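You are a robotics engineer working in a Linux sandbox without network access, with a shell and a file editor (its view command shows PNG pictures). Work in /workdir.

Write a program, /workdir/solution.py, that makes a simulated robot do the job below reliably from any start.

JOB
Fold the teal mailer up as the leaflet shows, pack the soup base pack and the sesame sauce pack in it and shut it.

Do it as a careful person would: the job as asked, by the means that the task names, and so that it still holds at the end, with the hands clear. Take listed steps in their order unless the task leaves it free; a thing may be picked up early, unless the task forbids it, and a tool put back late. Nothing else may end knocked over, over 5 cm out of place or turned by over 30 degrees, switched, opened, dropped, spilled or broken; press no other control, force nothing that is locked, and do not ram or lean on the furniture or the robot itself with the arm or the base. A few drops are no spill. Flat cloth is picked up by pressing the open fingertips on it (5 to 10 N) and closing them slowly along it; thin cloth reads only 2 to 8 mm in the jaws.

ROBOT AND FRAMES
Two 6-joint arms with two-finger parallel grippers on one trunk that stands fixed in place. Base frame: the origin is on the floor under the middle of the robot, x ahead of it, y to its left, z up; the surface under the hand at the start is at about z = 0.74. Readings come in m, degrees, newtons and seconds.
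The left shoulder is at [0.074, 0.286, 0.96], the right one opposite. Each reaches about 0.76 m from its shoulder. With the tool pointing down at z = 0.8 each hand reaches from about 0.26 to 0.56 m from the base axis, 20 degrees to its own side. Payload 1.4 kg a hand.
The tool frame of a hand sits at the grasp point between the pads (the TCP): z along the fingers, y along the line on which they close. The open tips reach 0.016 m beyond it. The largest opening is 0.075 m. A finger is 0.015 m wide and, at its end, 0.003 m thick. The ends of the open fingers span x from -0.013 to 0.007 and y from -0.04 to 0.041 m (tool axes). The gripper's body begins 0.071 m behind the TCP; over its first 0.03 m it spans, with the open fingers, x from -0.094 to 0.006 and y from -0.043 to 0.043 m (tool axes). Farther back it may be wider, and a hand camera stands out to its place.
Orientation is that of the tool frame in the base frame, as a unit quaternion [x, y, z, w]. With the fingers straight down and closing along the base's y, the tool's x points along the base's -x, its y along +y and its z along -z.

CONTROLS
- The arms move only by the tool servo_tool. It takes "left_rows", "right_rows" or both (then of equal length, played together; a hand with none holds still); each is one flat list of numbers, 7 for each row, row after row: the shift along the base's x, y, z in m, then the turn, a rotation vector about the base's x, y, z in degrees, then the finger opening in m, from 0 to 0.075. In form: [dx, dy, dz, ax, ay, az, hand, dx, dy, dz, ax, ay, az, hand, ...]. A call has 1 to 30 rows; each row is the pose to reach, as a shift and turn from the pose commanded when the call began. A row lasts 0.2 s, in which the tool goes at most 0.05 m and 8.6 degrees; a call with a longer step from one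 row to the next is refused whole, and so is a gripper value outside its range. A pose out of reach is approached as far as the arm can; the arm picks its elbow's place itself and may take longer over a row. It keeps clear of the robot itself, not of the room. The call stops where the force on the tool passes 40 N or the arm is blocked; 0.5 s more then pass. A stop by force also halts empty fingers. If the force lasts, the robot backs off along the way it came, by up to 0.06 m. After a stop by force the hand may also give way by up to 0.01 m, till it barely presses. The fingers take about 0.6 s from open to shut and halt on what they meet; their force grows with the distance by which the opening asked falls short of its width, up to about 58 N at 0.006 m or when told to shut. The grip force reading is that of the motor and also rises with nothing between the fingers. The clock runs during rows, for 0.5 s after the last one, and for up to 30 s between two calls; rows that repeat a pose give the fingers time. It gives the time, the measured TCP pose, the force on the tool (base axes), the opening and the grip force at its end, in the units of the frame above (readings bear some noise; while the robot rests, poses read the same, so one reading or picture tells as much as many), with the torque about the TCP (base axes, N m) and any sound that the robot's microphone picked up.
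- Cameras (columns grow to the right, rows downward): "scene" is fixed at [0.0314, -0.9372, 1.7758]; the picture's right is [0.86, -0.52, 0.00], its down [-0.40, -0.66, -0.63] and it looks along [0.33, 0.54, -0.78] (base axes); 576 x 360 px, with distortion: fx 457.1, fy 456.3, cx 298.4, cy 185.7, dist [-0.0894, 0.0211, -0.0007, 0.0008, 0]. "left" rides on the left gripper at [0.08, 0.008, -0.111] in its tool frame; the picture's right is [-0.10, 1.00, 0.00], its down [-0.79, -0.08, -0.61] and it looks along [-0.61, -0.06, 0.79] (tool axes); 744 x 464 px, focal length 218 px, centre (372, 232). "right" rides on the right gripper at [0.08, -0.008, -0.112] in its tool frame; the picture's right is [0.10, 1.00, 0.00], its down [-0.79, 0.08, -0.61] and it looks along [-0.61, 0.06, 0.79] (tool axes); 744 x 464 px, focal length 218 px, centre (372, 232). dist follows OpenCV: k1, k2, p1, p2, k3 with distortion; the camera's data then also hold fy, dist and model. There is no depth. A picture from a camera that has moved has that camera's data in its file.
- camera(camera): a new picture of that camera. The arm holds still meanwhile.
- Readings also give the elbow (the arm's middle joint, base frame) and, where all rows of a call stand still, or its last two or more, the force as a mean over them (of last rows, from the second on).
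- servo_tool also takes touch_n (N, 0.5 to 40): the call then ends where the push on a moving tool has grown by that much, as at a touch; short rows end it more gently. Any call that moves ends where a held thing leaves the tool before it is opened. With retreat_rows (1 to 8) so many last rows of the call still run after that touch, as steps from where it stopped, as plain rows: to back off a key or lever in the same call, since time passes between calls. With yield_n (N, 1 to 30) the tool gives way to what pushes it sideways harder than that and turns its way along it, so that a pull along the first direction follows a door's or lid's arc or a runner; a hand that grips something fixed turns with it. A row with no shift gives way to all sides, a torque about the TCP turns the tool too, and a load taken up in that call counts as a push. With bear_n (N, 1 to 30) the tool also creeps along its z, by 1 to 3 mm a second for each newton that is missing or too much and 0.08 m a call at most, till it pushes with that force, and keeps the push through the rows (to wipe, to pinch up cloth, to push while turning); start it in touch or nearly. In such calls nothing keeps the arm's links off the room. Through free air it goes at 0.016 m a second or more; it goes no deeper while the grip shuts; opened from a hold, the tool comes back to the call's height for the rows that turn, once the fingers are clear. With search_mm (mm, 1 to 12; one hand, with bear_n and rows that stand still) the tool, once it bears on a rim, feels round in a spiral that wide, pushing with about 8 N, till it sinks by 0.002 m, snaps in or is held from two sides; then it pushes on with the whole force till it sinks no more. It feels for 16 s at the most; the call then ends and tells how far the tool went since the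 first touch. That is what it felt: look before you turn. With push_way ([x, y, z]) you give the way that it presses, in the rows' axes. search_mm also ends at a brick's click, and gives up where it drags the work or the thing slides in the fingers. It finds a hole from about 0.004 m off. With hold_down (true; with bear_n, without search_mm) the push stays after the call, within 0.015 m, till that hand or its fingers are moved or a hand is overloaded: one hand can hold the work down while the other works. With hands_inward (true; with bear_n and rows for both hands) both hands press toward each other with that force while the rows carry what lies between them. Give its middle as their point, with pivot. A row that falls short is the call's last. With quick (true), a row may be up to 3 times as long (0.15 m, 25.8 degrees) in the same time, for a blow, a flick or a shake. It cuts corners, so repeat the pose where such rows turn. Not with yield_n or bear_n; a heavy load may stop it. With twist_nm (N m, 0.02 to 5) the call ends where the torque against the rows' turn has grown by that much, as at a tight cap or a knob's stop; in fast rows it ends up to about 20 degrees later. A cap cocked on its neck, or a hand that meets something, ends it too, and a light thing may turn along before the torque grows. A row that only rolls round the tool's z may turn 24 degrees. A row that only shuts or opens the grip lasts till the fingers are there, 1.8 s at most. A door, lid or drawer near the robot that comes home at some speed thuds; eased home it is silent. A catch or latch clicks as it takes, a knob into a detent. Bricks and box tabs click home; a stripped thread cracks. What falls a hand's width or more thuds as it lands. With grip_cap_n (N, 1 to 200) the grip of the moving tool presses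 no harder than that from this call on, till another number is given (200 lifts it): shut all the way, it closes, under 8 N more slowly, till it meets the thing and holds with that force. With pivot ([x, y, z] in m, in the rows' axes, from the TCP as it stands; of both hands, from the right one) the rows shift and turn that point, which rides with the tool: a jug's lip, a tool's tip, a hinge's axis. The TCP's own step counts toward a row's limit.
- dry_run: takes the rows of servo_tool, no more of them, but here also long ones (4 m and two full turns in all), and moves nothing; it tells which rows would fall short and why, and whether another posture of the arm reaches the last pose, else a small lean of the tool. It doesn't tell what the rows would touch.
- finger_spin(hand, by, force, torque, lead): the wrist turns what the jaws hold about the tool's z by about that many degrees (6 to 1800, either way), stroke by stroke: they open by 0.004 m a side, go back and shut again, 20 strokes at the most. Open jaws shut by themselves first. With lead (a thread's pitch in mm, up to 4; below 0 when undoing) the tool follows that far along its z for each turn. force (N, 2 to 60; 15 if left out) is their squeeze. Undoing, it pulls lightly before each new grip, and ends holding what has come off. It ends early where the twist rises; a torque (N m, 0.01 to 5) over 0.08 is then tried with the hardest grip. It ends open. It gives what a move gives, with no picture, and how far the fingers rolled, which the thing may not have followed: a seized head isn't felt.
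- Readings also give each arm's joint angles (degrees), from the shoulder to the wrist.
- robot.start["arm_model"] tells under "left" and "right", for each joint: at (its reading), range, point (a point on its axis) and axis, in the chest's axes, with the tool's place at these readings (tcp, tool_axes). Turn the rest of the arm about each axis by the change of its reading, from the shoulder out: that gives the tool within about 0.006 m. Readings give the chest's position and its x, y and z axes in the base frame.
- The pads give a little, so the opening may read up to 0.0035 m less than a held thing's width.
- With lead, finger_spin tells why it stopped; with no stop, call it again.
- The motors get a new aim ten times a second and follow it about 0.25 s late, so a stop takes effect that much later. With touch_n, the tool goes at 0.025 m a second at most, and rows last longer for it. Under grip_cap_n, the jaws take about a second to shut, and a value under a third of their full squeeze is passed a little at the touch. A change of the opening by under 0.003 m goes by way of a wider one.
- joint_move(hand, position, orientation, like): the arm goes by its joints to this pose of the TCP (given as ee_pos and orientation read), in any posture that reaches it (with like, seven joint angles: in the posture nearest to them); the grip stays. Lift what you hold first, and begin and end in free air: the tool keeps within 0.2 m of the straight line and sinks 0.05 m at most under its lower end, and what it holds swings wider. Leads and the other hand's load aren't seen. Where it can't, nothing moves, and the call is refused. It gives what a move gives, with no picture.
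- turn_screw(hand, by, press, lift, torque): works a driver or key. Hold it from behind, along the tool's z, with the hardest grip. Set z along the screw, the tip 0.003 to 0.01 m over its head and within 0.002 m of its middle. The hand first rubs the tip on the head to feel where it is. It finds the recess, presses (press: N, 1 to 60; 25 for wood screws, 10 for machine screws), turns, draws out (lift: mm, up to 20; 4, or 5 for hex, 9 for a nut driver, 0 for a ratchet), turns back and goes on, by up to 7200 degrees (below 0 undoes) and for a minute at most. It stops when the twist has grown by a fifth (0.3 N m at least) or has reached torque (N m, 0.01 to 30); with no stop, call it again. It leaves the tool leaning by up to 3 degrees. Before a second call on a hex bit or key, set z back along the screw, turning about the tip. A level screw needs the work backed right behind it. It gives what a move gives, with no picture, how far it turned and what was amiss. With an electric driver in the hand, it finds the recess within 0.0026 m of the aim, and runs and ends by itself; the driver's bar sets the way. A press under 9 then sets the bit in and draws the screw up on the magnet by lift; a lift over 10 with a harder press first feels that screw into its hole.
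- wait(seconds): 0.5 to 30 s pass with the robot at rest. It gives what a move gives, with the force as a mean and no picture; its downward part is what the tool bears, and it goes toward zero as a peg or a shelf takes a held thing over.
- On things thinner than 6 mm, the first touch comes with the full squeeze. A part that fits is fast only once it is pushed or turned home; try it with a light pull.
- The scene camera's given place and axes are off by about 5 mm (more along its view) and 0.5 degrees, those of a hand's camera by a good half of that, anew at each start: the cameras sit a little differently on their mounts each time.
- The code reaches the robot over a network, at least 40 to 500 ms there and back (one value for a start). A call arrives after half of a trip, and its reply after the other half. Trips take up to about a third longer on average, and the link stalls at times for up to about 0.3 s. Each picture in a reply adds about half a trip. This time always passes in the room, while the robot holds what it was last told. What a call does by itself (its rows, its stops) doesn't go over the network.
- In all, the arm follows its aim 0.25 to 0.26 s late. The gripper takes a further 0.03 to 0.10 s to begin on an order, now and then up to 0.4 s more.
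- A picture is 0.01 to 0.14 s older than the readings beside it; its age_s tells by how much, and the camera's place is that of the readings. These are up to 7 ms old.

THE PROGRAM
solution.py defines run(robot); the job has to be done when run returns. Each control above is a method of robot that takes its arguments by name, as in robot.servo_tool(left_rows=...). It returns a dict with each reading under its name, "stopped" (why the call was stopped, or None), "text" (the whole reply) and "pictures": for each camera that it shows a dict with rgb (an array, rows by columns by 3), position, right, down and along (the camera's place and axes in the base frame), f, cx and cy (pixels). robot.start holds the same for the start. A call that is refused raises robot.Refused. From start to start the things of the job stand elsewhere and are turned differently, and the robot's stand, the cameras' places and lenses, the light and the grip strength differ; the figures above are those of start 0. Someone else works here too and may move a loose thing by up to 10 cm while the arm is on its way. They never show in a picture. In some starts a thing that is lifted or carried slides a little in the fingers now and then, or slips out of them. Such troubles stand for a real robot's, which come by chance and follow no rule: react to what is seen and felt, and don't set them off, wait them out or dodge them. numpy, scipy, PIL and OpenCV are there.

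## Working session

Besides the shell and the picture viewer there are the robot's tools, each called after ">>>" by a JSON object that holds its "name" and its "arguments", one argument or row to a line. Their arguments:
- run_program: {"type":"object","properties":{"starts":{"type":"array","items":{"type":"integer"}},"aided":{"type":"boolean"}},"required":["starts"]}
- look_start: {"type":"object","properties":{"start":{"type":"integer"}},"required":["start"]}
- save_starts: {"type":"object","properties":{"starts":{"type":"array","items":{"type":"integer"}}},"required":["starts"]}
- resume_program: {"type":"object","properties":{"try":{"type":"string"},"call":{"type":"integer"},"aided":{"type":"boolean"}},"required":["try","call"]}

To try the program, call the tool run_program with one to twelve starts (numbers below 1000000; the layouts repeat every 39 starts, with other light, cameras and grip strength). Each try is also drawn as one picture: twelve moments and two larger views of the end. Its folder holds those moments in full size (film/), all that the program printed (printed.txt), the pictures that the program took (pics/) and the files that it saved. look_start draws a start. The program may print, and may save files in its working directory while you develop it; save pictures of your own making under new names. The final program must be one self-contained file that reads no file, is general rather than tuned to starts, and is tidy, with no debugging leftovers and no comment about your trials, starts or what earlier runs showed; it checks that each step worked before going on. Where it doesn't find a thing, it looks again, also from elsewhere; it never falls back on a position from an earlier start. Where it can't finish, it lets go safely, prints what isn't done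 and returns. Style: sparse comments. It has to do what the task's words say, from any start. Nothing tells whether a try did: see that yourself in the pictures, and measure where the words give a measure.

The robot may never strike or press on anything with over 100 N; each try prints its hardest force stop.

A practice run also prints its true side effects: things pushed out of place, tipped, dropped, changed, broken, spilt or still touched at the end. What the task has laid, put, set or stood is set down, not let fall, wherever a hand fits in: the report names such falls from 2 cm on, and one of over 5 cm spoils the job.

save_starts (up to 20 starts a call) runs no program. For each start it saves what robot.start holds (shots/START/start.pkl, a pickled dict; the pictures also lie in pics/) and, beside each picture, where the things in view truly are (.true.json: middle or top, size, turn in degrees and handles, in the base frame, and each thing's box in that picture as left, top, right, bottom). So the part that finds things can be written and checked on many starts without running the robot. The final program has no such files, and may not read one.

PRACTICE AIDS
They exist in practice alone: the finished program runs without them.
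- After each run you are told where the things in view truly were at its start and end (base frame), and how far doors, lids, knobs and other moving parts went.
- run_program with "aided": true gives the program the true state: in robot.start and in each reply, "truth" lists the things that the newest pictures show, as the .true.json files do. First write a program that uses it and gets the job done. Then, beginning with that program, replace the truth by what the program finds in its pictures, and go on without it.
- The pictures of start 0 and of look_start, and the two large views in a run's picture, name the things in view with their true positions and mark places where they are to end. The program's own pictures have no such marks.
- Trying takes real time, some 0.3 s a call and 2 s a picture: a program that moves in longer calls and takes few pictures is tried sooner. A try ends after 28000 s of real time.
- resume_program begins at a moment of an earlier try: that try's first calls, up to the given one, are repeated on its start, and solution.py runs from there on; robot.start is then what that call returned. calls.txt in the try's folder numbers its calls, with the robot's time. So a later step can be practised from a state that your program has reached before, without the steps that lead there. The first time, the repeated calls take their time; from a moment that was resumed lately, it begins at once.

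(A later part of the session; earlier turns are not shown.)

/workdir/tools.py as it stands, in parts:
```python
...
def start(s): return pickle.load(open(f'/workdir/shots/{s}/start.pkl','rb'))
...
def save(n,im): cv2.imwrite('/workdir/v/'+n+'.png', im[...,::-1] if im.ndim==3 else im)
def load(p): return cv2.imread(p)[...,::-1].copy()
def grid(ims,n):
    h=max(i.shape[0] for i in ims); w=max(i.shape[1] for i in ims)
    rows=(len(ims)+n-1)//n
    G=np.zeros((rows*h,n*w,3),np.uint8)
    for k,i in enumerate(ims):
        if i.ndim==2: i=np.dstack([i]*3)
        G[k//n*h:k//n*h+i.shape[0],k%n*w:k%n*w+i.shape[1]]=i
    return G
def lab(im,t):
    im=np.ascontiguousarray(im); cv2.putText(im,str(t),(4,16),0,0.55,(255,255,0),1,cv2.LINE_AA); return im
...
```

View /workdir/v/a.png

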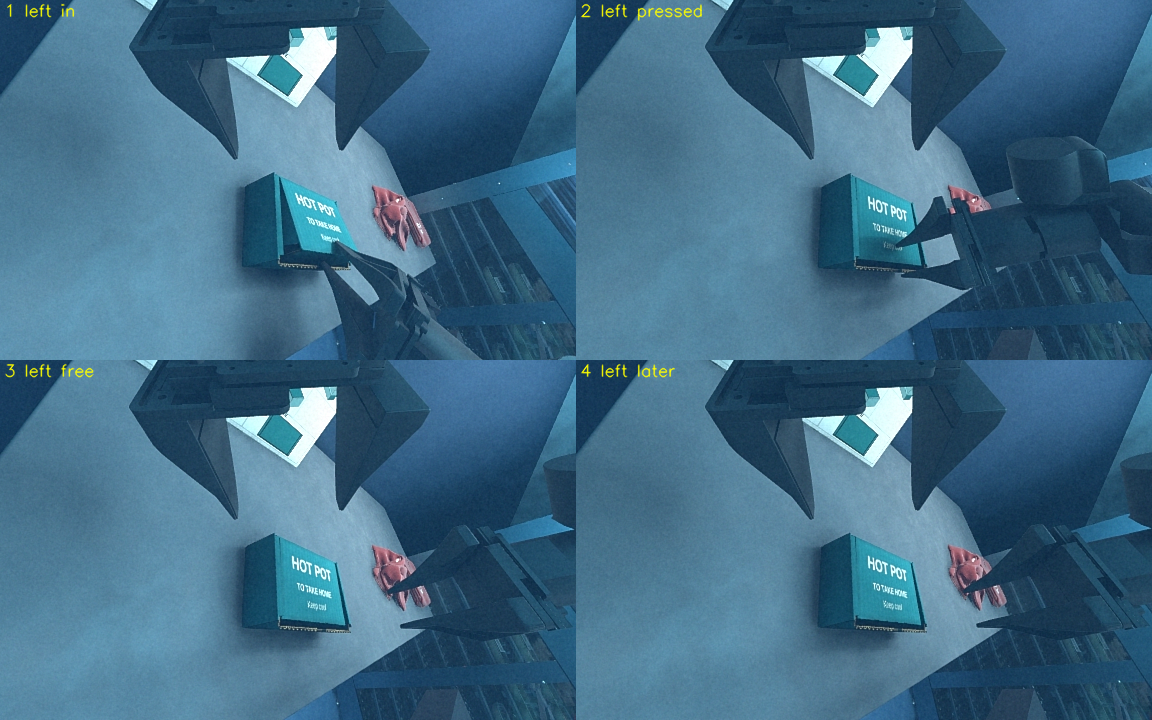

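```bash
cd /workdir && cat flat.py mkcal.py kin.py tools.py show.py top.py; ls old; ls runs | tr '\n' ' '
```

```text
from tools import *
from kin import *
from scipy.optimize import least_squares
HALF=np.array([(0,-99.5),(5.2,-100.9),(9.1,-104.8),(10.5,-110),(85,-110),(85,-108.5),(106,-108),(130,-93),(130,-58),(126,-54),(88,-54),(88,-52),(147.5,-52),(147.5,-48.5),(210.7,-46),(210.7,46),(147.5,48.5),(147.5,52),(88,52),(88,54),(126,54),(130,58),(130,93),(106,108),(77,110),(90,115),(105,128),(122,156),(122,186),(77,207),(76,212),(76,244),(74,252),(68,259),(58,262),(0,262)],float)/1000
FINGER=np.array([(0.007,0,0.016),(-0.004,0,0.016),(0.007,0.003,0.016),(-0.004,0.003,0.016),(0.007,0,-0.055),(0.007,0.025,-0.055),(-0.075,0,-0.055),(-0.075,0.025,-0.055)])
def tool_of(r,h): return np.array(r[h+'_ee_pos']),Rot.from_quat(r[h+'_orientation']).as_matrix()
def gripmask(c,p,R,o):
    m=np.zeros(c['rgb'].shape[:2],np.uint8)
    for s in (1,-1):
        F=(FINGER+[0,o/2,0])*[1,s,1]
        cv2.fillConvexPoly(m,cv2.convexHull(proj(c,p+F@R.T).astype(np.int32)),1)
    w=max(0.045,o/2+0.025)
    Bd=np.array([(x,y,z) for x in (0.007,-0.094) for y in (w,-w) for z in (-0.055,-0.08)]+[(x,y,z) for x in (0.007,-0.09) for y in (.045,-.045) for z in (-0.1,-0.13)])
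    cv2.fillConvexPoly(m,cv2.convexHull(proj(c,p+Bd@R.T).astype(np.int32)),1)
    return cv2.dilate(m,np.ones((21,21),np.uint8))
def samples(H,step=0.003):
    P=[];T=[];I=[]
    for s in (1,-1):
        for i in range(len(H)-1):
            a,b=H[i]*[s,1],H[i+1]*[s,1]; L=np.linalg.norm(b-a); n=int(L/step)
            for k in range(n):
                u=(k+.5)/n; P.append([*(a+(b-a)*u),0.003]); d=(b-a)/L*s; T.append([d[1],-d[0],0]); I.append((s,i,u))
    return np.array(P),np.array(T),np.array(I)
def withpose(c,p,R): return {**c,'cx':371.5,'cy':231.5,'position':p,'right':R[:,0],'down':R[:,1],'along':R[:,2]}
def camR(c):
    U,_,V=np.linalg.svd(np.array([c['right'],c['down'],c['along']]).T); return U@V
def fit(c,p,R,mask,H,ranges=(40,30,20,12,8,5,3,3),prior=True):
    im=c['rgb'].astype(np.float32); f=im[...,1]-1.15*im[...,0]
    P,N,I=samples(H); p0,R0=p.copy(),R.copy()
    for rg in ranges:
        F=cv2.GaussianBlur(f,(0,0),0.7 if rg<6 else 1.5)
        cc=withpose(c,p,R); dep=(P-p)@R[:,2]
        uv=proj(cc,P); t=proj(cc,P+np.cross(N,[0,0,1])*1e-4)-uv; n=np.stack([t[:,1],-t[:,0]],1); n/=np.linalg.norm(n,axis=1)[:,None]+1e-12
        sc=((proj(cc,P+N*1e-4)-uv)*n).sum(1)*10; n*=np.sign(sc)[:,None]; sc=abs(sc)
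        s=np.arange(-rg-1,rg+1.01,0.5); Q=(uv[:,None]+s[None,:,None]*n[:,None]).astype(np.float32)
        V=cv2.remap(F,Q[...,0],Q[...,1],cv2.INTER_LINEAR); M=cv2.remap(mask,Q[...,0],Q[...,1],cv2.INTER_NEAREST,borderValue=1)
        G=(V[:,:-2]-V[:,2:])*(1-np.maximum(M[:,:-2],M[:,2:])); s=s[1:-1]
        k=np.clip((G*np.exp(-0.5*(s/rg)**2)).argmax(1),1,len(s)-2); j=np.arange(len(k))
        a,b,d=G[j,k-1],G[j,k],G[j,k+1]; off=s[k]+np.clip(0.25*(a-d)/(a-2*b+d-1e-9),-.5,.5)
        vis=(dep>0.02)&(M[:,len(s)//2+1]==0)
        ok=vis&(b>(5 if rg<6 else 3))
        tgt=uv+off[:,None]*n
        def res(x):
            Rn=Rot.from_rotvec(x[3:]).as_matrix()@R; pn=p+x[:3]
            r=((proj(withpose(c,pn,Rn),P[ok])-tgt[ok])*n[ok]).sum(1)
            return r,np.r_[(pn-p0)/0.01,Rot.from_matrix(Rn@R0.T).as_rotvec()/0.07]*(rg if rg>6 else 0.3)
        x=np.zeros(6)
        for it in range(4):
            r,q=res(x); J=np.array([np.concatenate(res(x+e*1e-6))-np.r_[r,q] for e in np.eye(6)]).T*1e6
            w=np.r_[1/(1+(r/(rg/(2+it*1.5)))**2),np.ones(6)]
            A=J.T@(J*w[:,None]); x-=np.linalg.solve(A,J.T@(w*np.r_[r,q]))
        R=Rot.from_rotvec(x[3:]).as_matrix()@R; p=p+x[:3]
    r=res(np.zeros(6))[0]
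    return dict(p=p,R=R,n=int((abs(r)<1).sum()),frac=(abs(r)<1).sum()/max(1,vis.sum()),cov=np.linalg.inv(A),I=I[ok],tgt=tgt[ok],nrm=n[ok],r=r,sc=sc[ok])
def boxframe(s):
    T=truth(s); c=np.array(T['teal mailer']['centre']); c[2]=0.74
    return c,rot('z',T['teal mailer']['yaw'])
if __name__=='__main__':
    import os,sys
    H=np.load('half.npy') if os.path.exists('half.npy') else HALF
    out={}
    for s in (38,7,22):
        L=pickle.load(open(f'runs/006_start{s}/log.pkl','rb')); C,B=boxframe(s)
        for i,(t,h,r,last) in enumerate(L):
            if h=='scene': continue
            c=r['pictures'][h]; p,R=tool_of(last,h)
            m=gripmask(c,p,R,last[h+'_opening'])
            out[s,i]=fit(c,B.T@(c['position']-C),B.T@camR(c),m,H)
        print(s,[int(100*out[k]['frac']) for k in out if k[0]==s])
    pickle.dump(out,open('fits.pkl','wb'))
import pickle
exec(open('src/a_arm.py').read())
from scipy.optimize import least_squares
np.set_printoptions(suppress=True,precision=2,linewidth=200)
D=pickle.load(open('cal.pkl','rb')); out={}
for s in (38,7,22):
    A={h:Arm(h) for h in SIDE}
    for h in A: A[h].mount=(A[h].mount[0],Rotation.from_matrix([d['mR'] for d in D[s,h]]).mean().as_matrix())
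    d0=D[s,'left'][0]; b0=np.r_[d0['C'][:2]*1000,heading(d0['B'][:,0])]
    def res(x,raw=False):
        o=[]; b=b0+x[42:]; B=rot('z',b[2])
        for k,h in enumerate(SIDE):
            for d in D[s,h]:
                if np.sqrt(np.trace(d['o']['cov'][:3,:3]))*300>0.6: continue
                p,R=A[h].camera(d['q'],errors=x[21*k:21*k+21])
                o.append(np.r_[p-[*b[:2],0]-B@d['o']['p']*1000,4*rotvec(R@(B@d['o']['R']).T)])
        return np.array(o) if raw else np.r_[np.ravel(o)/0.6,x[:42]/np.tile(Arm.SPREAD,2),x[42:]/0.4]
    x=least_squares(res,np.zeros(45)).x
    print(s,x[:21],'\n  ',x[21:42],x[42:],res(x,True).std(0))
    out[s]=dict(left=(x[:21],A['left'].mount),right=(x[21:42],A['right'].mount),box=b0+x[42:])
pickle.dump(out,open('devcal.pkl','wb'))
import numpy as np
from scipy.spatial.transform import Rotation as Rot
DOWN = np.diag([-1.0, 1.0, -1.0])
def rot(axis, deg):
    a = np.eye(3)['xyz'.index(axis)] if isinstance(axis, str) else np.asarray(axis, float) / np.linalg.norm(axis)
    return Rot.from_rotvec(a * np.radians(deg)).as_matrix()
SIDE = {'left': 1, 'right': -1}
LIM = np.array([[-148, 173], [-88, 118], [2, 175], [-88, 88], [2, 178], [-118, 118]], float)
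UPPER, FORE, BEND = 0.264, np.hypot(0.245, 0.06), np.degrees(np.arctan2(0.06, 0.245))
def ik(h, p, R):
    s = SIDE[h]
    w = np.asarray(p) - R @ [0.044, 0, 0.1663] - [0.06, 0.3 * s, 0.96]
    az = np.degrees(np.arctan2(w[1], w[0]))
    M = rot('z', -az) @ R @ DOWN
    pitch, side, roll = Rot.from_matrix(M).as_euler('YXZ', degrees=True)
    r = np.hypot(w[0], w[1]) - 0.02 + 0.074 * np.sin(np.radians(pitch))
    z = w[2] + 0.074 * np.cos(np.radians(pitch))
    c = (r * r + z * z - UPPER ** 2 - FORE ** 2) / (2 * UPPER * FORE)
    if abs(c) > 1: return None
    e = np.arccos(c)
    sh = np.degrees(np.arctan2(r, z) - np.arctan2(FORE * np.sin(e), UPPER + FORE * c))
    el = np.degrees(e) + BEND
    return np.array([-s * az, sh, el, 180 + pitch - sh - el, 90 + s * side, -roll if s < 0 else roll])
def margin(h, p, R):
    q = ik(h, p, R)
    return -99 if q is None else min((q - LIM[:, 0]).min(), (LIM[:, 1] - q).min(), q[2] - BEND - 10)
def fk(h, q, full=False):
    s = SIDE[h]
    turns = (('z', -s * q[0], (0.06, 0.3 * s, 0.96)), ('y', q[1], (0.02, 0, 0)), ('y', q[2], (0, 0, UPPER)),
             ('y', q[3] - 180, (-0.06, 0, 0.245)), ('x', s * (q[4] - 90), (0, 0, -0.074)), ('z', s * q[5], (0, 0, 0)))
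    p, R, pts, axes, Rs = np.zeros(3), np.eye(3), [], [], []
    for (a, deg, off), sg in zip(turns, (-s, 1, 1, 1, s, s)):
        p = p + R @ off; pts.append(p); axes.append(sg * R[:, 'xyz'.index(a)]); R = R @ rot(a, deg); Rs.append(R)
    R = R @ DOWN; p = p + R @ [0.044, 0, 0.1663]
    return (p, R, np.array(pts), np.array(axes), Rs) if full else (p, R)
import pickle, json, numpy as np, cv2
def start(s): return pickle.load(open(f'/workdir/shots/{s}/start.pkl','rb'))
def truth(s):
    T={}
    for c in ['scene','left','right']:
        for t in json.load(open(f'/workdir/shots/{s}/pics/000_{c}.true.json'))['things']: T[t['name']]=t
    return T
def save(n,im): cv2.imwrite('/workdir/v/'+n+'.png', im[...,::-1] if im.ndim==3 else im)
def load(p): return cv2.imread(p)[...,::-1].copy()
def grid(ims,n):
    h=max(i.shape[0] for i in ims); w=max(i.shape[1] for i in ims)
    rows=(len(ims)+n-1)//n
    G=np.zeros((rows*h,n*w,3),np.uint8)
    for k,i in enumerate(ims):
        if i.ndim==2: i=np.dstack([i]*3)
        G[k//n*h:k//n*h+i.shape[0],k%n*w:k%n*w+i.shape[1]]=i
    return G
def lab(im,t):
    im=np.ascontiguousarray(im); cv2.putText(im,str(t),(4,16),0,0.55,(255,255,0),1,cv2.LINE_AA); return im
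def rays(c, uv):
    uv=np.asarray(uv,float).reshape(-1,1,2)
    K=np.array([[c['f'],0,c['cx']],[0,c.get('fy',c['f']),c['cy']],[0,0,1]])
    n=cv2.undistortPoints(uv,K,np.array(c.get('dist',np.zeros(5)),float)).reshape(-1,2)
    return n[:,:1]*np.array(c['right'])+n[:,1:]*np.array(c['down'])+np.array(c['along'])
def hit(c,uv,z):
    d=rays(c,uv); return np.array(c['position'])+d*((z-c['position'][2])/d[:,2:])
def tri(obs):
    A=0;b=0
    for c,uv in obs:
        d=rays(c,uv)[0]; d/=np.linalg.norm(d); M=np.eye(3)-np.outer(d,d); A=A+M; b=b+M@c['position']
    return np.linalg.solve(A,b)
def proj(c,P):
    Q=(np.asarray(P)-c['position'])@np.array([c['right'],c['down'],c['along']]).T
    x,y=Q[...,0]/Q[...,2],Q[...,1]/Q[...,2]
    if 'dist' in c:
        k1,k2,p1,p2,k3=c['dist']; r=x*x+y*y; g=1+k1*r+k2*r*r+k3*r**3
        x,y=x*g+2*p1*x*y+p2*(r+2*x*x),y*g+p1*(r+2*y*y)+2*p2*x*y
    return np.stack([x*c['f']+c['cx'],y*c.get('fy',c['f'])+c['cy']],-1)
import sys,glob
from tools import *
d=sorted(glob.glob('runs/*'))[-1] if len(sys.argv)<2 or sys.argv[1]=='-' else glob.glob(f'runs/{int(sys.argv[1]):03d}_*')[0]
L=pickle.load(open(d+'/log.pkl','rb'))
idx=[int(a) for a in sys.argv[2:]] or range(len(L))
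ims=[]
for i in [i for i in idx if i<len(L)] or [len(L)-1]:
    t,c,r=L[i][:3]; im=r['pictures'][c]['rgb']
    if c!='scene': im=im[::-1,::-1][104:,84:660]
    ims.append(lab(im,f'{i} {c} {t}'))
save('a',grid(ims,3 if len(ims)>4 else 2))
from tools import *
ims=[]
X,Y=np.meshgrid(np.arange(0.9,0.05,-0.005),np.arange(0.45,-0.75,-0.005),indexing='ij')
for s in range(39):
    c=start(s)['pictures']['scene']
    uv=proj(c,np.stack([X,Y,0*X+0.74],-1)).astype(np.float32)
    im=cv2.remap(c['rgb'],uv[...,0],uv[...,1],cv2.INTER_LINEAR)
    im=np.clip(im*(110/np.median(c['rgb'])),0,255).astype(np.uint8)
    px=lambda x,y:(int((0.45-y)/0.005),int((0.9-x)/0.005))
    cv2.circle(im,px(0.37,-0.12),2,(255,0,0),-1); cv2.circle(im,px(0.37,-0.12),43,(255,0,0),1)
    ims.append(lab(im,s))
save('a',grid(ims,7))
e1.py
e2.py
e3.py
geo.py
lib0.py
lidtries.py
m1.py
m10.py
m11.py
m12.py
m2.py
m3.py
m4.py
m5.py
m6.py
m7.py
m8.py
m9.py
003_start38 004_start38 005_start38 006_start22 006_start38 006_start7 007_start38 008_start38 009_start38 010_start38 011_start38 012_start38 013_start38 014_start38 015_start38 016_start38 017_start38 018_start38 019_start38 020_start38 021_start38 022_start38 023_start38 024_start38 025_start38 026_start38 027_start38 028_start38 029_start38 030_start38 031_start38 032_start38 033_start38 034_start38 035_start38 036_start38 037_start38 038_start38 039_start38 040_start38 041_start38 042_start38 043_start38 044_start38 045_start38 046_start38 047_start38 048_start38 049_start38 050_start38 051_start38 052_start38 053_start38 054_start38 055_start38 056_start38 057_start38 058_start38 059_start38 060_start38 061_start38 062_start38 063_start38 064_start38 065_start38 066_start38 067_start38 068_start38 069_start38 
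```

```bash
cd /workdir && cat e4.py; echo ----; cat e5.py; echo ---; python3 - <<'E'
import pickle
S=pickle.load(open('shots/38/start.pkl','rb'))
print(S.keys()); 
for c,p in S['pictures'].items(): print(c,{k:v for k,v in p.items() if k!='rgb'})
print(S['text'][:1500])
E
ls shots/38 shots/38/pics; cat shots/38/pics/000_scene.true.json | head -c 2500
```

```text
def pry2(b, h, edge, out, length, upto, R, o=60, push=9):
    out = vec(*out, 0); edge = vec(*edge, 0); Z = vec(0, 0, 1)
    A = lambda d, z, fi=0, fz=0: b.at(edge + out * (d + 1.5) + Z * z, R, o, np.sign(R[:, 1] @ out), -fi * out + fz * Z)
    b.move(**{h: [A(10, 40)]}); b.move(**{h: [A(5, 7)]}, step=15); b.settle(h)
    b.move(**{h: [A(4, 1, 0, -1.5), A(0, 1, 2, -2), A(0, 1, push, -2)]}, step=3, rest=1); b.tell('push', h)
    arc = lambda a: A(length * (cos(a) - 1), 1 + length * sin(a), push, np.interp(a, (0, 10, 40), (0, 1.5, -0.5)))
    for a in range(10, upto + 1, 10):
        b.move(**{h: [arc(a - 5), arc(a)]}, step=6); b.tell(f'arc {a}', h)
    g = arc(upto)._replace(force=NO_FORCE)
    b.move(**{h: [g, A(12, length * sin(upto))]}, step=15); b.tell('off', h)
def main(b):
    at=b.at
    RR=facing((-sin(5),sin(12),-1),(0,-1,0))
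    b.move(right=at((140,168,60),RR,60,-1),left=at((-50,168,80),sideways(-1,42,50)))
    pin(b,'left',(-50,168),sideways(-1,42,50),(3.5,0,-14)); b.snap('right')
    pry2(b,'right',(WING_EDGE,168),(1,0),49,40,RR,push=5.5); b.mark('pry'); b.retruth()
    unpin(b,'left')
    pin(b,'left',(-20,-15),sideways(-1,45,45),(2,2,-12)); b.mark('pin')
    A=lambda p,a=20:at(p,sideways(1,55,a))
    b.move(right=[A((145,165,40))]); b.move(right=A((136,165,6))); b.settle('right'); b.snap('right','before')
    for p in ((105,160,7),(95,155,16),(80,150,20),(60,140,20)):
        b.move(right=A(p),step=6); b.tell('in','right')
    b.snap('right','in')
    arc=lambda a:A(spot('back',(60,135,-5),{'back':a}),np.interp(a,(10,90,140),(20,-5,-10)))
    for a in (40,70,100):
        b.move(right=[arc(a-20),arc(a-10),arc(a)],step=8); b.tell(f'arc {a}','right')
    b.snap('right','100'); b.snap('scene'); b.mark('sweep')
----
def main(b):
    at=b.at; h='right'
    RR=facing((-sin(5),sin(12),-1),(0,-1,0))
    RL=edgewise(-1,22,0,20)
    b.move(right=at((140,162,60),RR,60,-1),left=at((-25,0,80),RL,75))
    pin(b,'left',(-20,0),RL,(3,0,-28),75); b.snap('right'); b.tell('pin','left'); b.mark('pin')
    pry(b,'right',(WING_EDGE,162),(1,0),49,55,RR,push=7); b.mark('pry'); b.snap('right'); b.retruth()
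    A=lambda p,f=NO_FORCE,a=15:at(p,sideways(1,55,a),force=f)
    b.move(right=[A((145,155,40))]); b.move(right=A((136,155,6))); b.settle('right'); b.snap('right','before')
    for p,f in (((118,155,6),(0,0,0)),((108,153,10),(-3,0,1.5)),((98,148,9),(-3,0,1.5)),((88,142,8),(-3,0,1.5))):
        b.move(right=A(p,f),step=6); b.tell('in','right')
    b.snap('right','in')
    arc=lambda a,F=3:A(spot('back',(np.interp(a,(0,50),(88,65)),140,np.interp(a,(0,30),(8,-4))),{'back':a}),(np.interp(a,(0,30,50),(-3,-2,0)),-F*sin(a),F*cos(a)),np.interp(a,(10,90,140),(15,-5,-10)))
    for a in (10,20,30,45,60,75,90):
        b.move(right=[arc(a-5),arc(a)],step=8); b.tell(f'arc {a}','right')
    b.snap('right','90'); b.snap('scene'); b.mark('sweep')
---
dict_keys(['stopped', 'text', 'time', 'left_ee_pos', 'left_orientation', 'left_wrist_force', 'left_ft_torque', 'left_opening', 'left_finger_force', 'left_joint angles', 'left_elbow', 'right_ee_pos', 'right_orientation', 'right_wrist_force', 'right_ft_torque', 'right_opening', 'right_finger_force', 'right_joint angles', 'right_elbow', 'chest position', 'chest axes', 'pictures', 'arm_model'])
scene {'position': array([0.0327, 0.3173, 2.0482]), 'right': array([-0.6495, -0.7604,  0.    ]), 'down': array([-0.7025,  0.6   , -0.3828]), 'along': array([ 0.291 , -0.2486, -0.9238]), 'f': 457.1, 'cx': 298.4, 'cy': 185.7, 'fy': 456.3, 'dist': array([-0.0894,  0.0211, -0.0007,  0.0008,  0.    ]), 'model': 'radial', 'age_s': 0.077}
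right {'position': array([ 0.2559, -0.2139,  1.0642]), 'right': array([-0.0953,  0.9954,  0.0018]), 'down': array([0.792 , 0.0747, 0.6059]), 'along': array([ 0.6031,  0.0592, -0.7955]), 'f': 217.6, 'cx': 372.0, 'cy': 232.0, 'age_s': 0.103}
left {'position': array([0.1902, 0.4595, 1.0833]), 'right': array([0.0988, 0.995 , 0.0115]), 'down': array([ 0.7907, -0.0855,  0.6062]), 'along': array([ 0.6042, -0.0508, -0.7952]), 'f': 217.6, 'cx': 372.0, 'cy': 232.0, 'age_s': 0.079}
time: 0.0
left_ee_pos: [0.2693, 0.4528, 0.9713]
left_orientation: [0.0, 1.0, 0.006, -0.003]
left_wrist_force: [1.0, 0.3, -0.2]
left_ft_torque: [0.01, 0.0, 0.0]
left_opening: 0.075
left_finger_force: 0.0
left_joint angles: [-30.7, 5.1, 0.0, 101.3, 73.6, 90.7, -30.8]
left_elbow: [0.0971, 0.3221, 1.223]
right_ee_pos: [0.335, -0.2074, 0.9522]
right_orientation: [0.001, 1.0, 0.0, -0.003]
right_wrist_force: [-0.6, 0.4, -1.0]
right_ft_torque: [0.02, -0.01, 0.01]
right_opening: 0.075
right_finger_force: 0.1
right_joint angles: [16.1, 13.8, 0.0, 95.5, 71.1, 89.8, 16.2]
right_elbow: [0.139, -0.2771, 1.216]
chest position: [0.0001, -0.0, 0.9599]
chest axes: [[1.0, -0.0004, 0.0], [0.0004, 1.0, 0.0], [0.0, 0.0, 1.0]]
shots/38:
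pics
start.pkl

shots/38/pics:
000_left.json
000_left.png
000_left.true.json
000_right.json
000_right.png
000_right.true.json
000_scene.json
000_scene.png
000_scene.true.json
{"time_s": 0.0, "things": [{"name": "teal mailer", "centre": [0.376, -0.141, 0.741], "size": [0.176, 0.103, 0.003], "yaw": -92.0, "tilt": 0, "foot_top_z": [0.74, 0.743], "box": [309, 154, 373, 210]}, {"name": "soup base pack", "centre": [0.367, 0.159, 0.748], "size": [0.09, 0.052, 0.017], "yaw": 19.0, "tilt": 0, "foot_top_z": [0.74, 0.757], "box": [252, 229, 287, 259]}, {"name": "teal mailer inside", "top": [0.38, -0.141, 0.743], "size": [0.132, 0.076], "yaw": -92.0}, {"name": "sesame sauce pack", "centre": [0.517, 0.159, 0.748], "size": [0.09, 0.052, 0.017], "yaw": 48.0, "tilt": 0, "foot_top_z": [0.74, 0.757], "box": [222, 199, 253, 217]}, {"name": "teal mailer right front ear", "centre": [0.292, -0.245, 0.741], "handles": [[0.295, -0.262, 0.741]], "moves": "turns", "axis": [-1.0, 0.04, 0.0], "pivot": [0.291, -0.222, 0.741], "now": -0.0, "shut_open": [90.0, 0.0], "box": [373, 170, 392, 190]}, {"name": "teal mailer right outer wall", "centre": [0.371, -0.259, 0.741], "moves": "turns", "axis": [-1.0, 0.04, 0.0], "pivot": [0.372, -0.229, 0.741], "now": -0.0, "shut_open": [90.0, 0.0], "box": [352, 144, 388, 177]}, {"name": "teal mailer front wall", "centre": [0.295, -0.137, 0.741], "moves": "turns", "axis": [0.04, 1.0, 0.0], "pivot": [0.324, -0.139, 0.741], "now": 0.0, "shut_open": [90.0, 0.0], "box": [331, 178, 385, 224]}, {"name": "teal mailer right wall top", "centre": [0.37, -0.291, 0.741], "moves": "turns", "axis": [-1.0, 0.04, 0.0], "pivot": [0.37, -0.288, 0.741], "now": -0.0, "shut_open": [90.0, 0.0], "box": [366, 144, 388, 166]}, {"name": "teal mailer right inner wall", "centre": [0.368, -0.323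, 0.741], "handles": [[0.367, -0.345, 0.741]], "moves": "turns", "axis": [-1.0, 0.04, 0.0], "pivot": [0.369, -0.295, 0.741], "now": -0.0, "shut_open": [90.0, 0.0], "box": [367, 137, 400, 165]}, {"name": "teal mailer right back ear", "centre": [0.451, -0.251, 0.741], "handles": [[0.446, -0.268, 0.741]], "moves": "turns", "axis": [-1.0, 0.04, 0.0], "pivot": [0.454, -0.229, 0.741], "now": 0.0, "shut_open": [90.0, 0.0], "box": [340, 139, 356, 154]}, {"name": "teal mailer back wall", "centre": [0.457, -0.144, 0.741], "moves": "turns", "axis": [-0.04, -1.0, 0.0], "pivot": [0.427, -0.143, 0.741], "now": -0.0, "shut_open": [90.0, 0.0], "box": [298, 142, 351, 186]}, {"name": "teal mailer left front ear", "centre": [0.301, -0.03, 0.741], "handles": [[0.305, -0.013, 0.741]], "moves": "turns", "axis": [1.0, -0.04, 0.0], "pivot": [0.297, -0.052, 0.741], "now": -0.0, "shut_op
```

```bash
cd /workdir && python3 top.py; ls runs/006_start38; grep -n "def main" -A25 runs/006_start38/*.py 2>/dev/null | head -40; cat old/e2.py | tail -30; python3 mkcal.py
```

```text
calls.txt
film
film.png
log.pkl
log.txt
pics
printed.txt
solution.py
84:def main(b):
85-    t=[t for t in b.r.start['truth'] if t['name']=='teal mailer'][0]
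86-    C=np.array([*t['centre'][:2],0.74])
87-    rng=np.random.default_rng(int(C[0]*1e4))
88-    home={'left':([0.3,0.3,0.95],DOWN),'right':([0.28,-0.5,0.95],DOWN)}
89-    b.go(**home); b.cam('scene')
90-    for h in ('right','left'):
91-        n=0
92-        while n<26:
93-            tip=C+[rng.uniform(-0.1,0.12),rng.uniform(-0.1,0.1)+0.06*SIDE[h],rng.uniform(0.05,0.14)]
94-            az=np.degrees(np.arctan2(tip[1]-0.3*SIDE[h],tip[0]-0.06))
95-            R=rot('z',az)@rot('y',-rng.uniform(-20,45))@rot('x',rng.uniform(-35,35))@rot('z',rng.uniform(-100,100))@DOWN
96-            g=at(tip,R,rng.choice([0,0.075]))
97-            cam=g[0]+R@[0.08,0,-0.111]; d=C-cam
98-            if margin(h,g[0],R)<5 or d@(R@[-0.61,0,0.79])/np.linalg.norm(d)<0.8 or cam[2]<0.85: continue
99-            try: b.go(**{h:g},hold=2)
100-            except Exception as e: continue
101-            b.cam(h); n+=1
102-        b.go(**{h:(None,rot('z',az)@rot('y',-25)@DOWN)})
103-        b.go(**{h:home[h]})
def main(b):
    C=np.array([0.376,-0.141,0.74]); B=rot('z',-92.3)
    W=lambda x,y,z: C+B@np.array([x,y,z])/1000
    RL=rot('z',-50)@rot('y',-35)@DOWN
    RR=rot('z',-2.3)@rot('x',40)@DOWN
    b.go(right=at(W(235,-25,60),RR,0.03,-1))
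    b.go(left=at(W(-60,0,60),RL))
    for z in (15,9,6,3,0,-3,-6): b.go(left=at(W(-60,0,z),RL),v=0.01,hold=2)
    for z in (15,9,6,3,0,-3,-6): b.go(right=at(W(235,-25,z),RR,0.03,-1),v=0.01,hold=2)
    say(b.state(b.last))
    b.cam('right','down')
    for x in (220,212,206,200): b.go(right=at(W(x,-25,-3),RR,0.03,-1),v=0.005,hold=2)
    b.cam('right','pushed')
    b.go(right=at(W(197,-25,15),RR,0.03,-1),v=0.004,hold=2)
    b.cam('right','up15')
    b.go(right=at(W(185,-25,20),RR,0.03,-1),v=0.004,hold=2)
    b.cam('right','up20')
    b.go(right=at(W(165,-25,35),RR,0.03,-1),v=0.004,hold=2)
    b.cam('right','up35')
    b.go(right=at(W(235,-25,45),RR,0.075,-1),v=0.01,hold=2)
    b.cam('right','rel')
    b.r.wait(seconds=10)
    b.cam('right','rel+10')
38 [-0.97 -0.4  -0.25  1.8  -1.67  3.59  0.    0.02 -0.04  0.1   6.12 -1.06 -1.66  0.42 -0.48  1.66  0.19 -2.02 -0.19 -0.01 -0.02] 
   [ 0.39 -0.59  0.29 -3.64  0.17  1.51  0.02 -0.05  0.21 -0.03 -8.81 -1.17  1.79 -0.18 -0.46 -0.66 -1.99  3.32  0.02  0.09  0.05] [0.01 0.01 0.21] [0.65 0.68 0.36 0.33 0.46 0.5 ]
7 [ 0.46  0.68 -1.   -2.54  1.42  0.6  -0.02  0.04 -0.18  0.14 -9.82 -0.88  1.99  0.13 -0.82  2.45 -1.59  1.14  0.12 -0.14  0.04] 
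   [-0.05 -0.14 -0.26  0.38 -0.22  0.23  0.   -0.    0.16  0.08  3.85 -0.25 -2.12 -0.01 -0.68 -0.77  1.25 -0.75 -0.01  0.06 -0.02] [ 0.03  0.   -0.4 ] [0.63 0.79 0.47 0.35 0.4  0.48]
22 [-0.38  0.36 -0.76  3.78  0.95  1.97 -0.01  0.01  0.19 -0.02 11.89 -3.34 -3.85  0.29 -0.94  0.26  0.9  -1.04  0.1   0.03 -0.03] 
   [ 0.78 -0.43 -0.43 -2.55  1.27 -1.57  0.01 -0.06  0.14  0.11 -8.11  0.6  -0.05  0.17 -0.24  0.37  1.18  2.54  0.06 -0.08 -0.03] [-0.02  0.01  0.39] [0.73 0.85 0.36 0.46 0.38 0.47]
```

View /workdir/v/a.png

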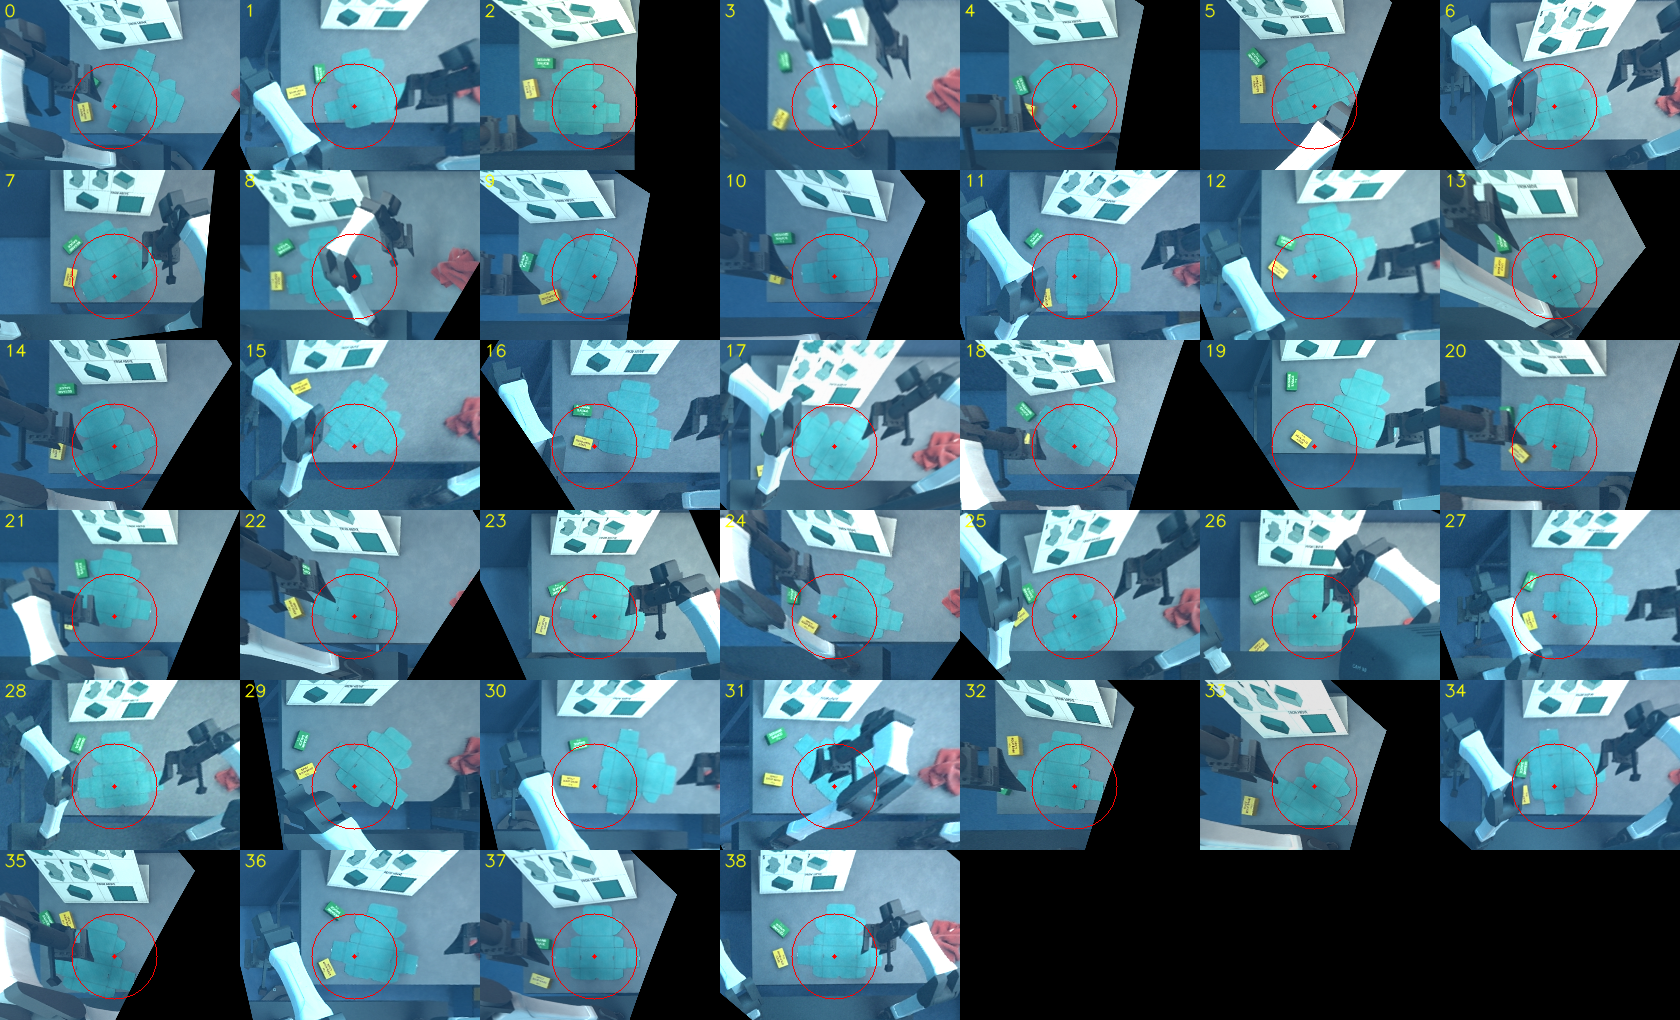

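```bash
cd /workdir && cat > /tmp/l.py <<'E'
import pickle,glob,sys
sys.path.insert(0,'/workdir')
from tools import *
for d in sorted(glob.glob('runs/0[4-6]*'))[1:]:
    L=pickle.load(open(d+'/log.pkl','rb'))
    print(d[5:8],' '.join(f"{i}{l[1][0]}:{l[0]}" for i,l in enumerate(L)))
E
python3 /tmp/l.py; cat runs/045_start38/log.txt | cut -c1-170 | grep -n "pinch\|##" ; cat runs/069_start38/printed.txt | head -20
```

```text
041 0s: 1s: 2s: 3s: 4s: 5s: 6s: 7s: 8s: 9s:
042 0l:off 1l:off 2l:off 3l:pinched 4l:down 5l:released 6r:pinch 7r:released 8l:under 9s:over 10l:end
043 0l:off 1l:pinched 2l:released 3r:pinch 4r:released 5l:under 6s:over 7l:end
044 0r:shifted 1r:ones 2r:over 3r:ears 4l:ones 5l:over 6l:ears
045 0l: 1r:shifted 2r:ones 3r:over 4r:ears 5l:ones 6l:over 7l:ears
046 0r: 1r:ones 2r:over 3r:ears 4l:ones 5l:over 6l:ears
047 0r: 1r:lifted 2r:down 3l:up 4l:rolled 5l:shut 6r:off
048 0r: 1l: 2r: 3l: 4r:
049 0r: 1r:ones 2r:over 3r:ears 4l:ones 5l:over 6l:ears 7l:nudged 8r:lifted 9l:up
050 0l: 1l:up 2l:propped 3l:shut 4r:off 5l:free
051 0r:4 o=8.7 f=36.2 1r:8 o=8.7 f=36.6 2r:12 o=8.7 f=36.8 3r:4 o=8.7 f=36.7 4r:0 o=8.7 f=36.7 5r:-5 o=8.7 f=38.3 6l: 7r: 8l:
052 0r:0 o=8.7 f=36.4 1r:-5 o=8.7 f=37.3 2r:-9 o=9.9 f=42.7 3r:-13 o=10.2 f=45.3 4r:-17 o=11.4 f=50.5 5r:-21 o=12.6 f=51.0 6r: 7r: 8l:
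053 0l: 1r:tilted 2l:up 3l:propped 4r:roll 5r:off 6l:free 7l:tilted 8r:up 9r:propped 10l:roll 11l:off 12r:free
054 0l: 1r:tilted 2l:up 3l:propped 4r:roll
055 0l: 1r:tilted 2l:up 3l:propped 4r:roll 5r:off 6l:free 7l:tilted 8r:up 9r:propped 10l:roll 11l:off 12r:free
056 0l: 1l:packed 2l:packed 3r:tuck 4r:bent 5r:free 6r:free 7r:over 8r:free 9l:over 10l:free 11r:
057 0l: 1r:tuck 2r:bent 3r:free
058 0l: 1r:over 2r:free 3l:wings 4l:free
059 0l: 1r:tuck 2r:bent 3r:free 4r:over 5r:free 6l:wings 7l:free
060 0l: 1r:tuck 2r:bent 3r:free 4r:over 5r:free 6l:wings 7l:free 8l:over 9l:free 10s:
061 0l: 1l:pressed 2l:free 3r:later 4s:
062 0r: 1l: 2l:wings 3l:free 4l:in 5l:free 6l:on 7l:in 8l:pressed 9l:free 10l:later 11s:
063 0l: 1l:over 2l:free
064 0l: 1l:in 2l:free 3s:
065 0r: 1r:free 2r:over 3r:free 4l:free 5l:over 6l:free 7l: 8l:on 9l:in 10l:pressed 11l:free 12l:later 13s:
066 0l:
067 0l: 1l:leant 2l:on 3l:in 4l:pressed 5l:free 6l:later 7s:
068 0l: 1l:on 2l:in 3l:pressed 4l:free 5l:later 6s:
069 0l: 1l:in 2l:pressed 3l:free 4l:later 5s:
1:## 0 call 132   box=[328,-34,741],-103,0 bw=78 fw=79 l=1 lfe=-1 tf=1
3:## 1 call 141 shifted  box=[369,-42,741],-93,0 bw=76 fw=82 l=1 lfe=-1 rfe=-1 tf=1
12:## 2 call 156 ones  box=[376,-38,741],-88,0 bw=77 fw=83 lfe=-1 rfe=42
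16:## 3 call 161 over  box=[376,-38,741],-88,0 bw=77 fw=72 lfe=-1 rfe=150 rlw=10
18:## 4 call 164 ears  box=[376,-38,741],-88,0 bw=77 fw=72 lfe=-1 rfe=90 rlw=10
27:## 5 call 180 ones  box=[382,-41,741],-92,0 bw=72 fw=83 lfe=45 rfe=90 rlw=10
31:## 6 call 185 over  box=[382,-41,741],-92,0 bw=72 fw=72 lfe=148 llw=34 rfe=90
33:## 7 call 188 ears  box=[382,-41,741],-92,0 bw=72 fw=71 lfe=89 llw=34 rfe=90
```

```bash
cd /workdir && cat > /tmp/l.py <<'E'
import pickle,glob,sys
sys.path.insert(0,'/workdir')
from tools import *
ims=[]
for r,i in ((43,0),(43,2),(49,6),(55,6),(65,3),(65,7)):
    L=pickle.load(open(glob.glob(f'runs/{r:03d}*')[0]+'/log.pkl','rb'))
    t,c,rr=L[i][:3]; ims.append(lab(rr['pictures'][c]['rgb'][::-1,::-1],f'{r} {i} {c} {t}'))
save('a',grid(ims,2))
E
python3 /tmp/l.py; grep -n "pinch" runs/043_start38/log.txt | cut -c1-150
```

```text
7:89 pinched l: tip [-44.1 -14.5 113.3] miss [ 0.9  1.9 -2.8] F [ 1.1 -0.1 -1. ] o 2 |  box=[385,-54,787],-132,61 bw=60 l=2
8:## 1 call 90 pinched  box=[385,-54,787],-132,61 bw=60 l=2
14:## 3 call 108 pinch  box=[370,-36,742],-132,0 bw=25 fw=65
```

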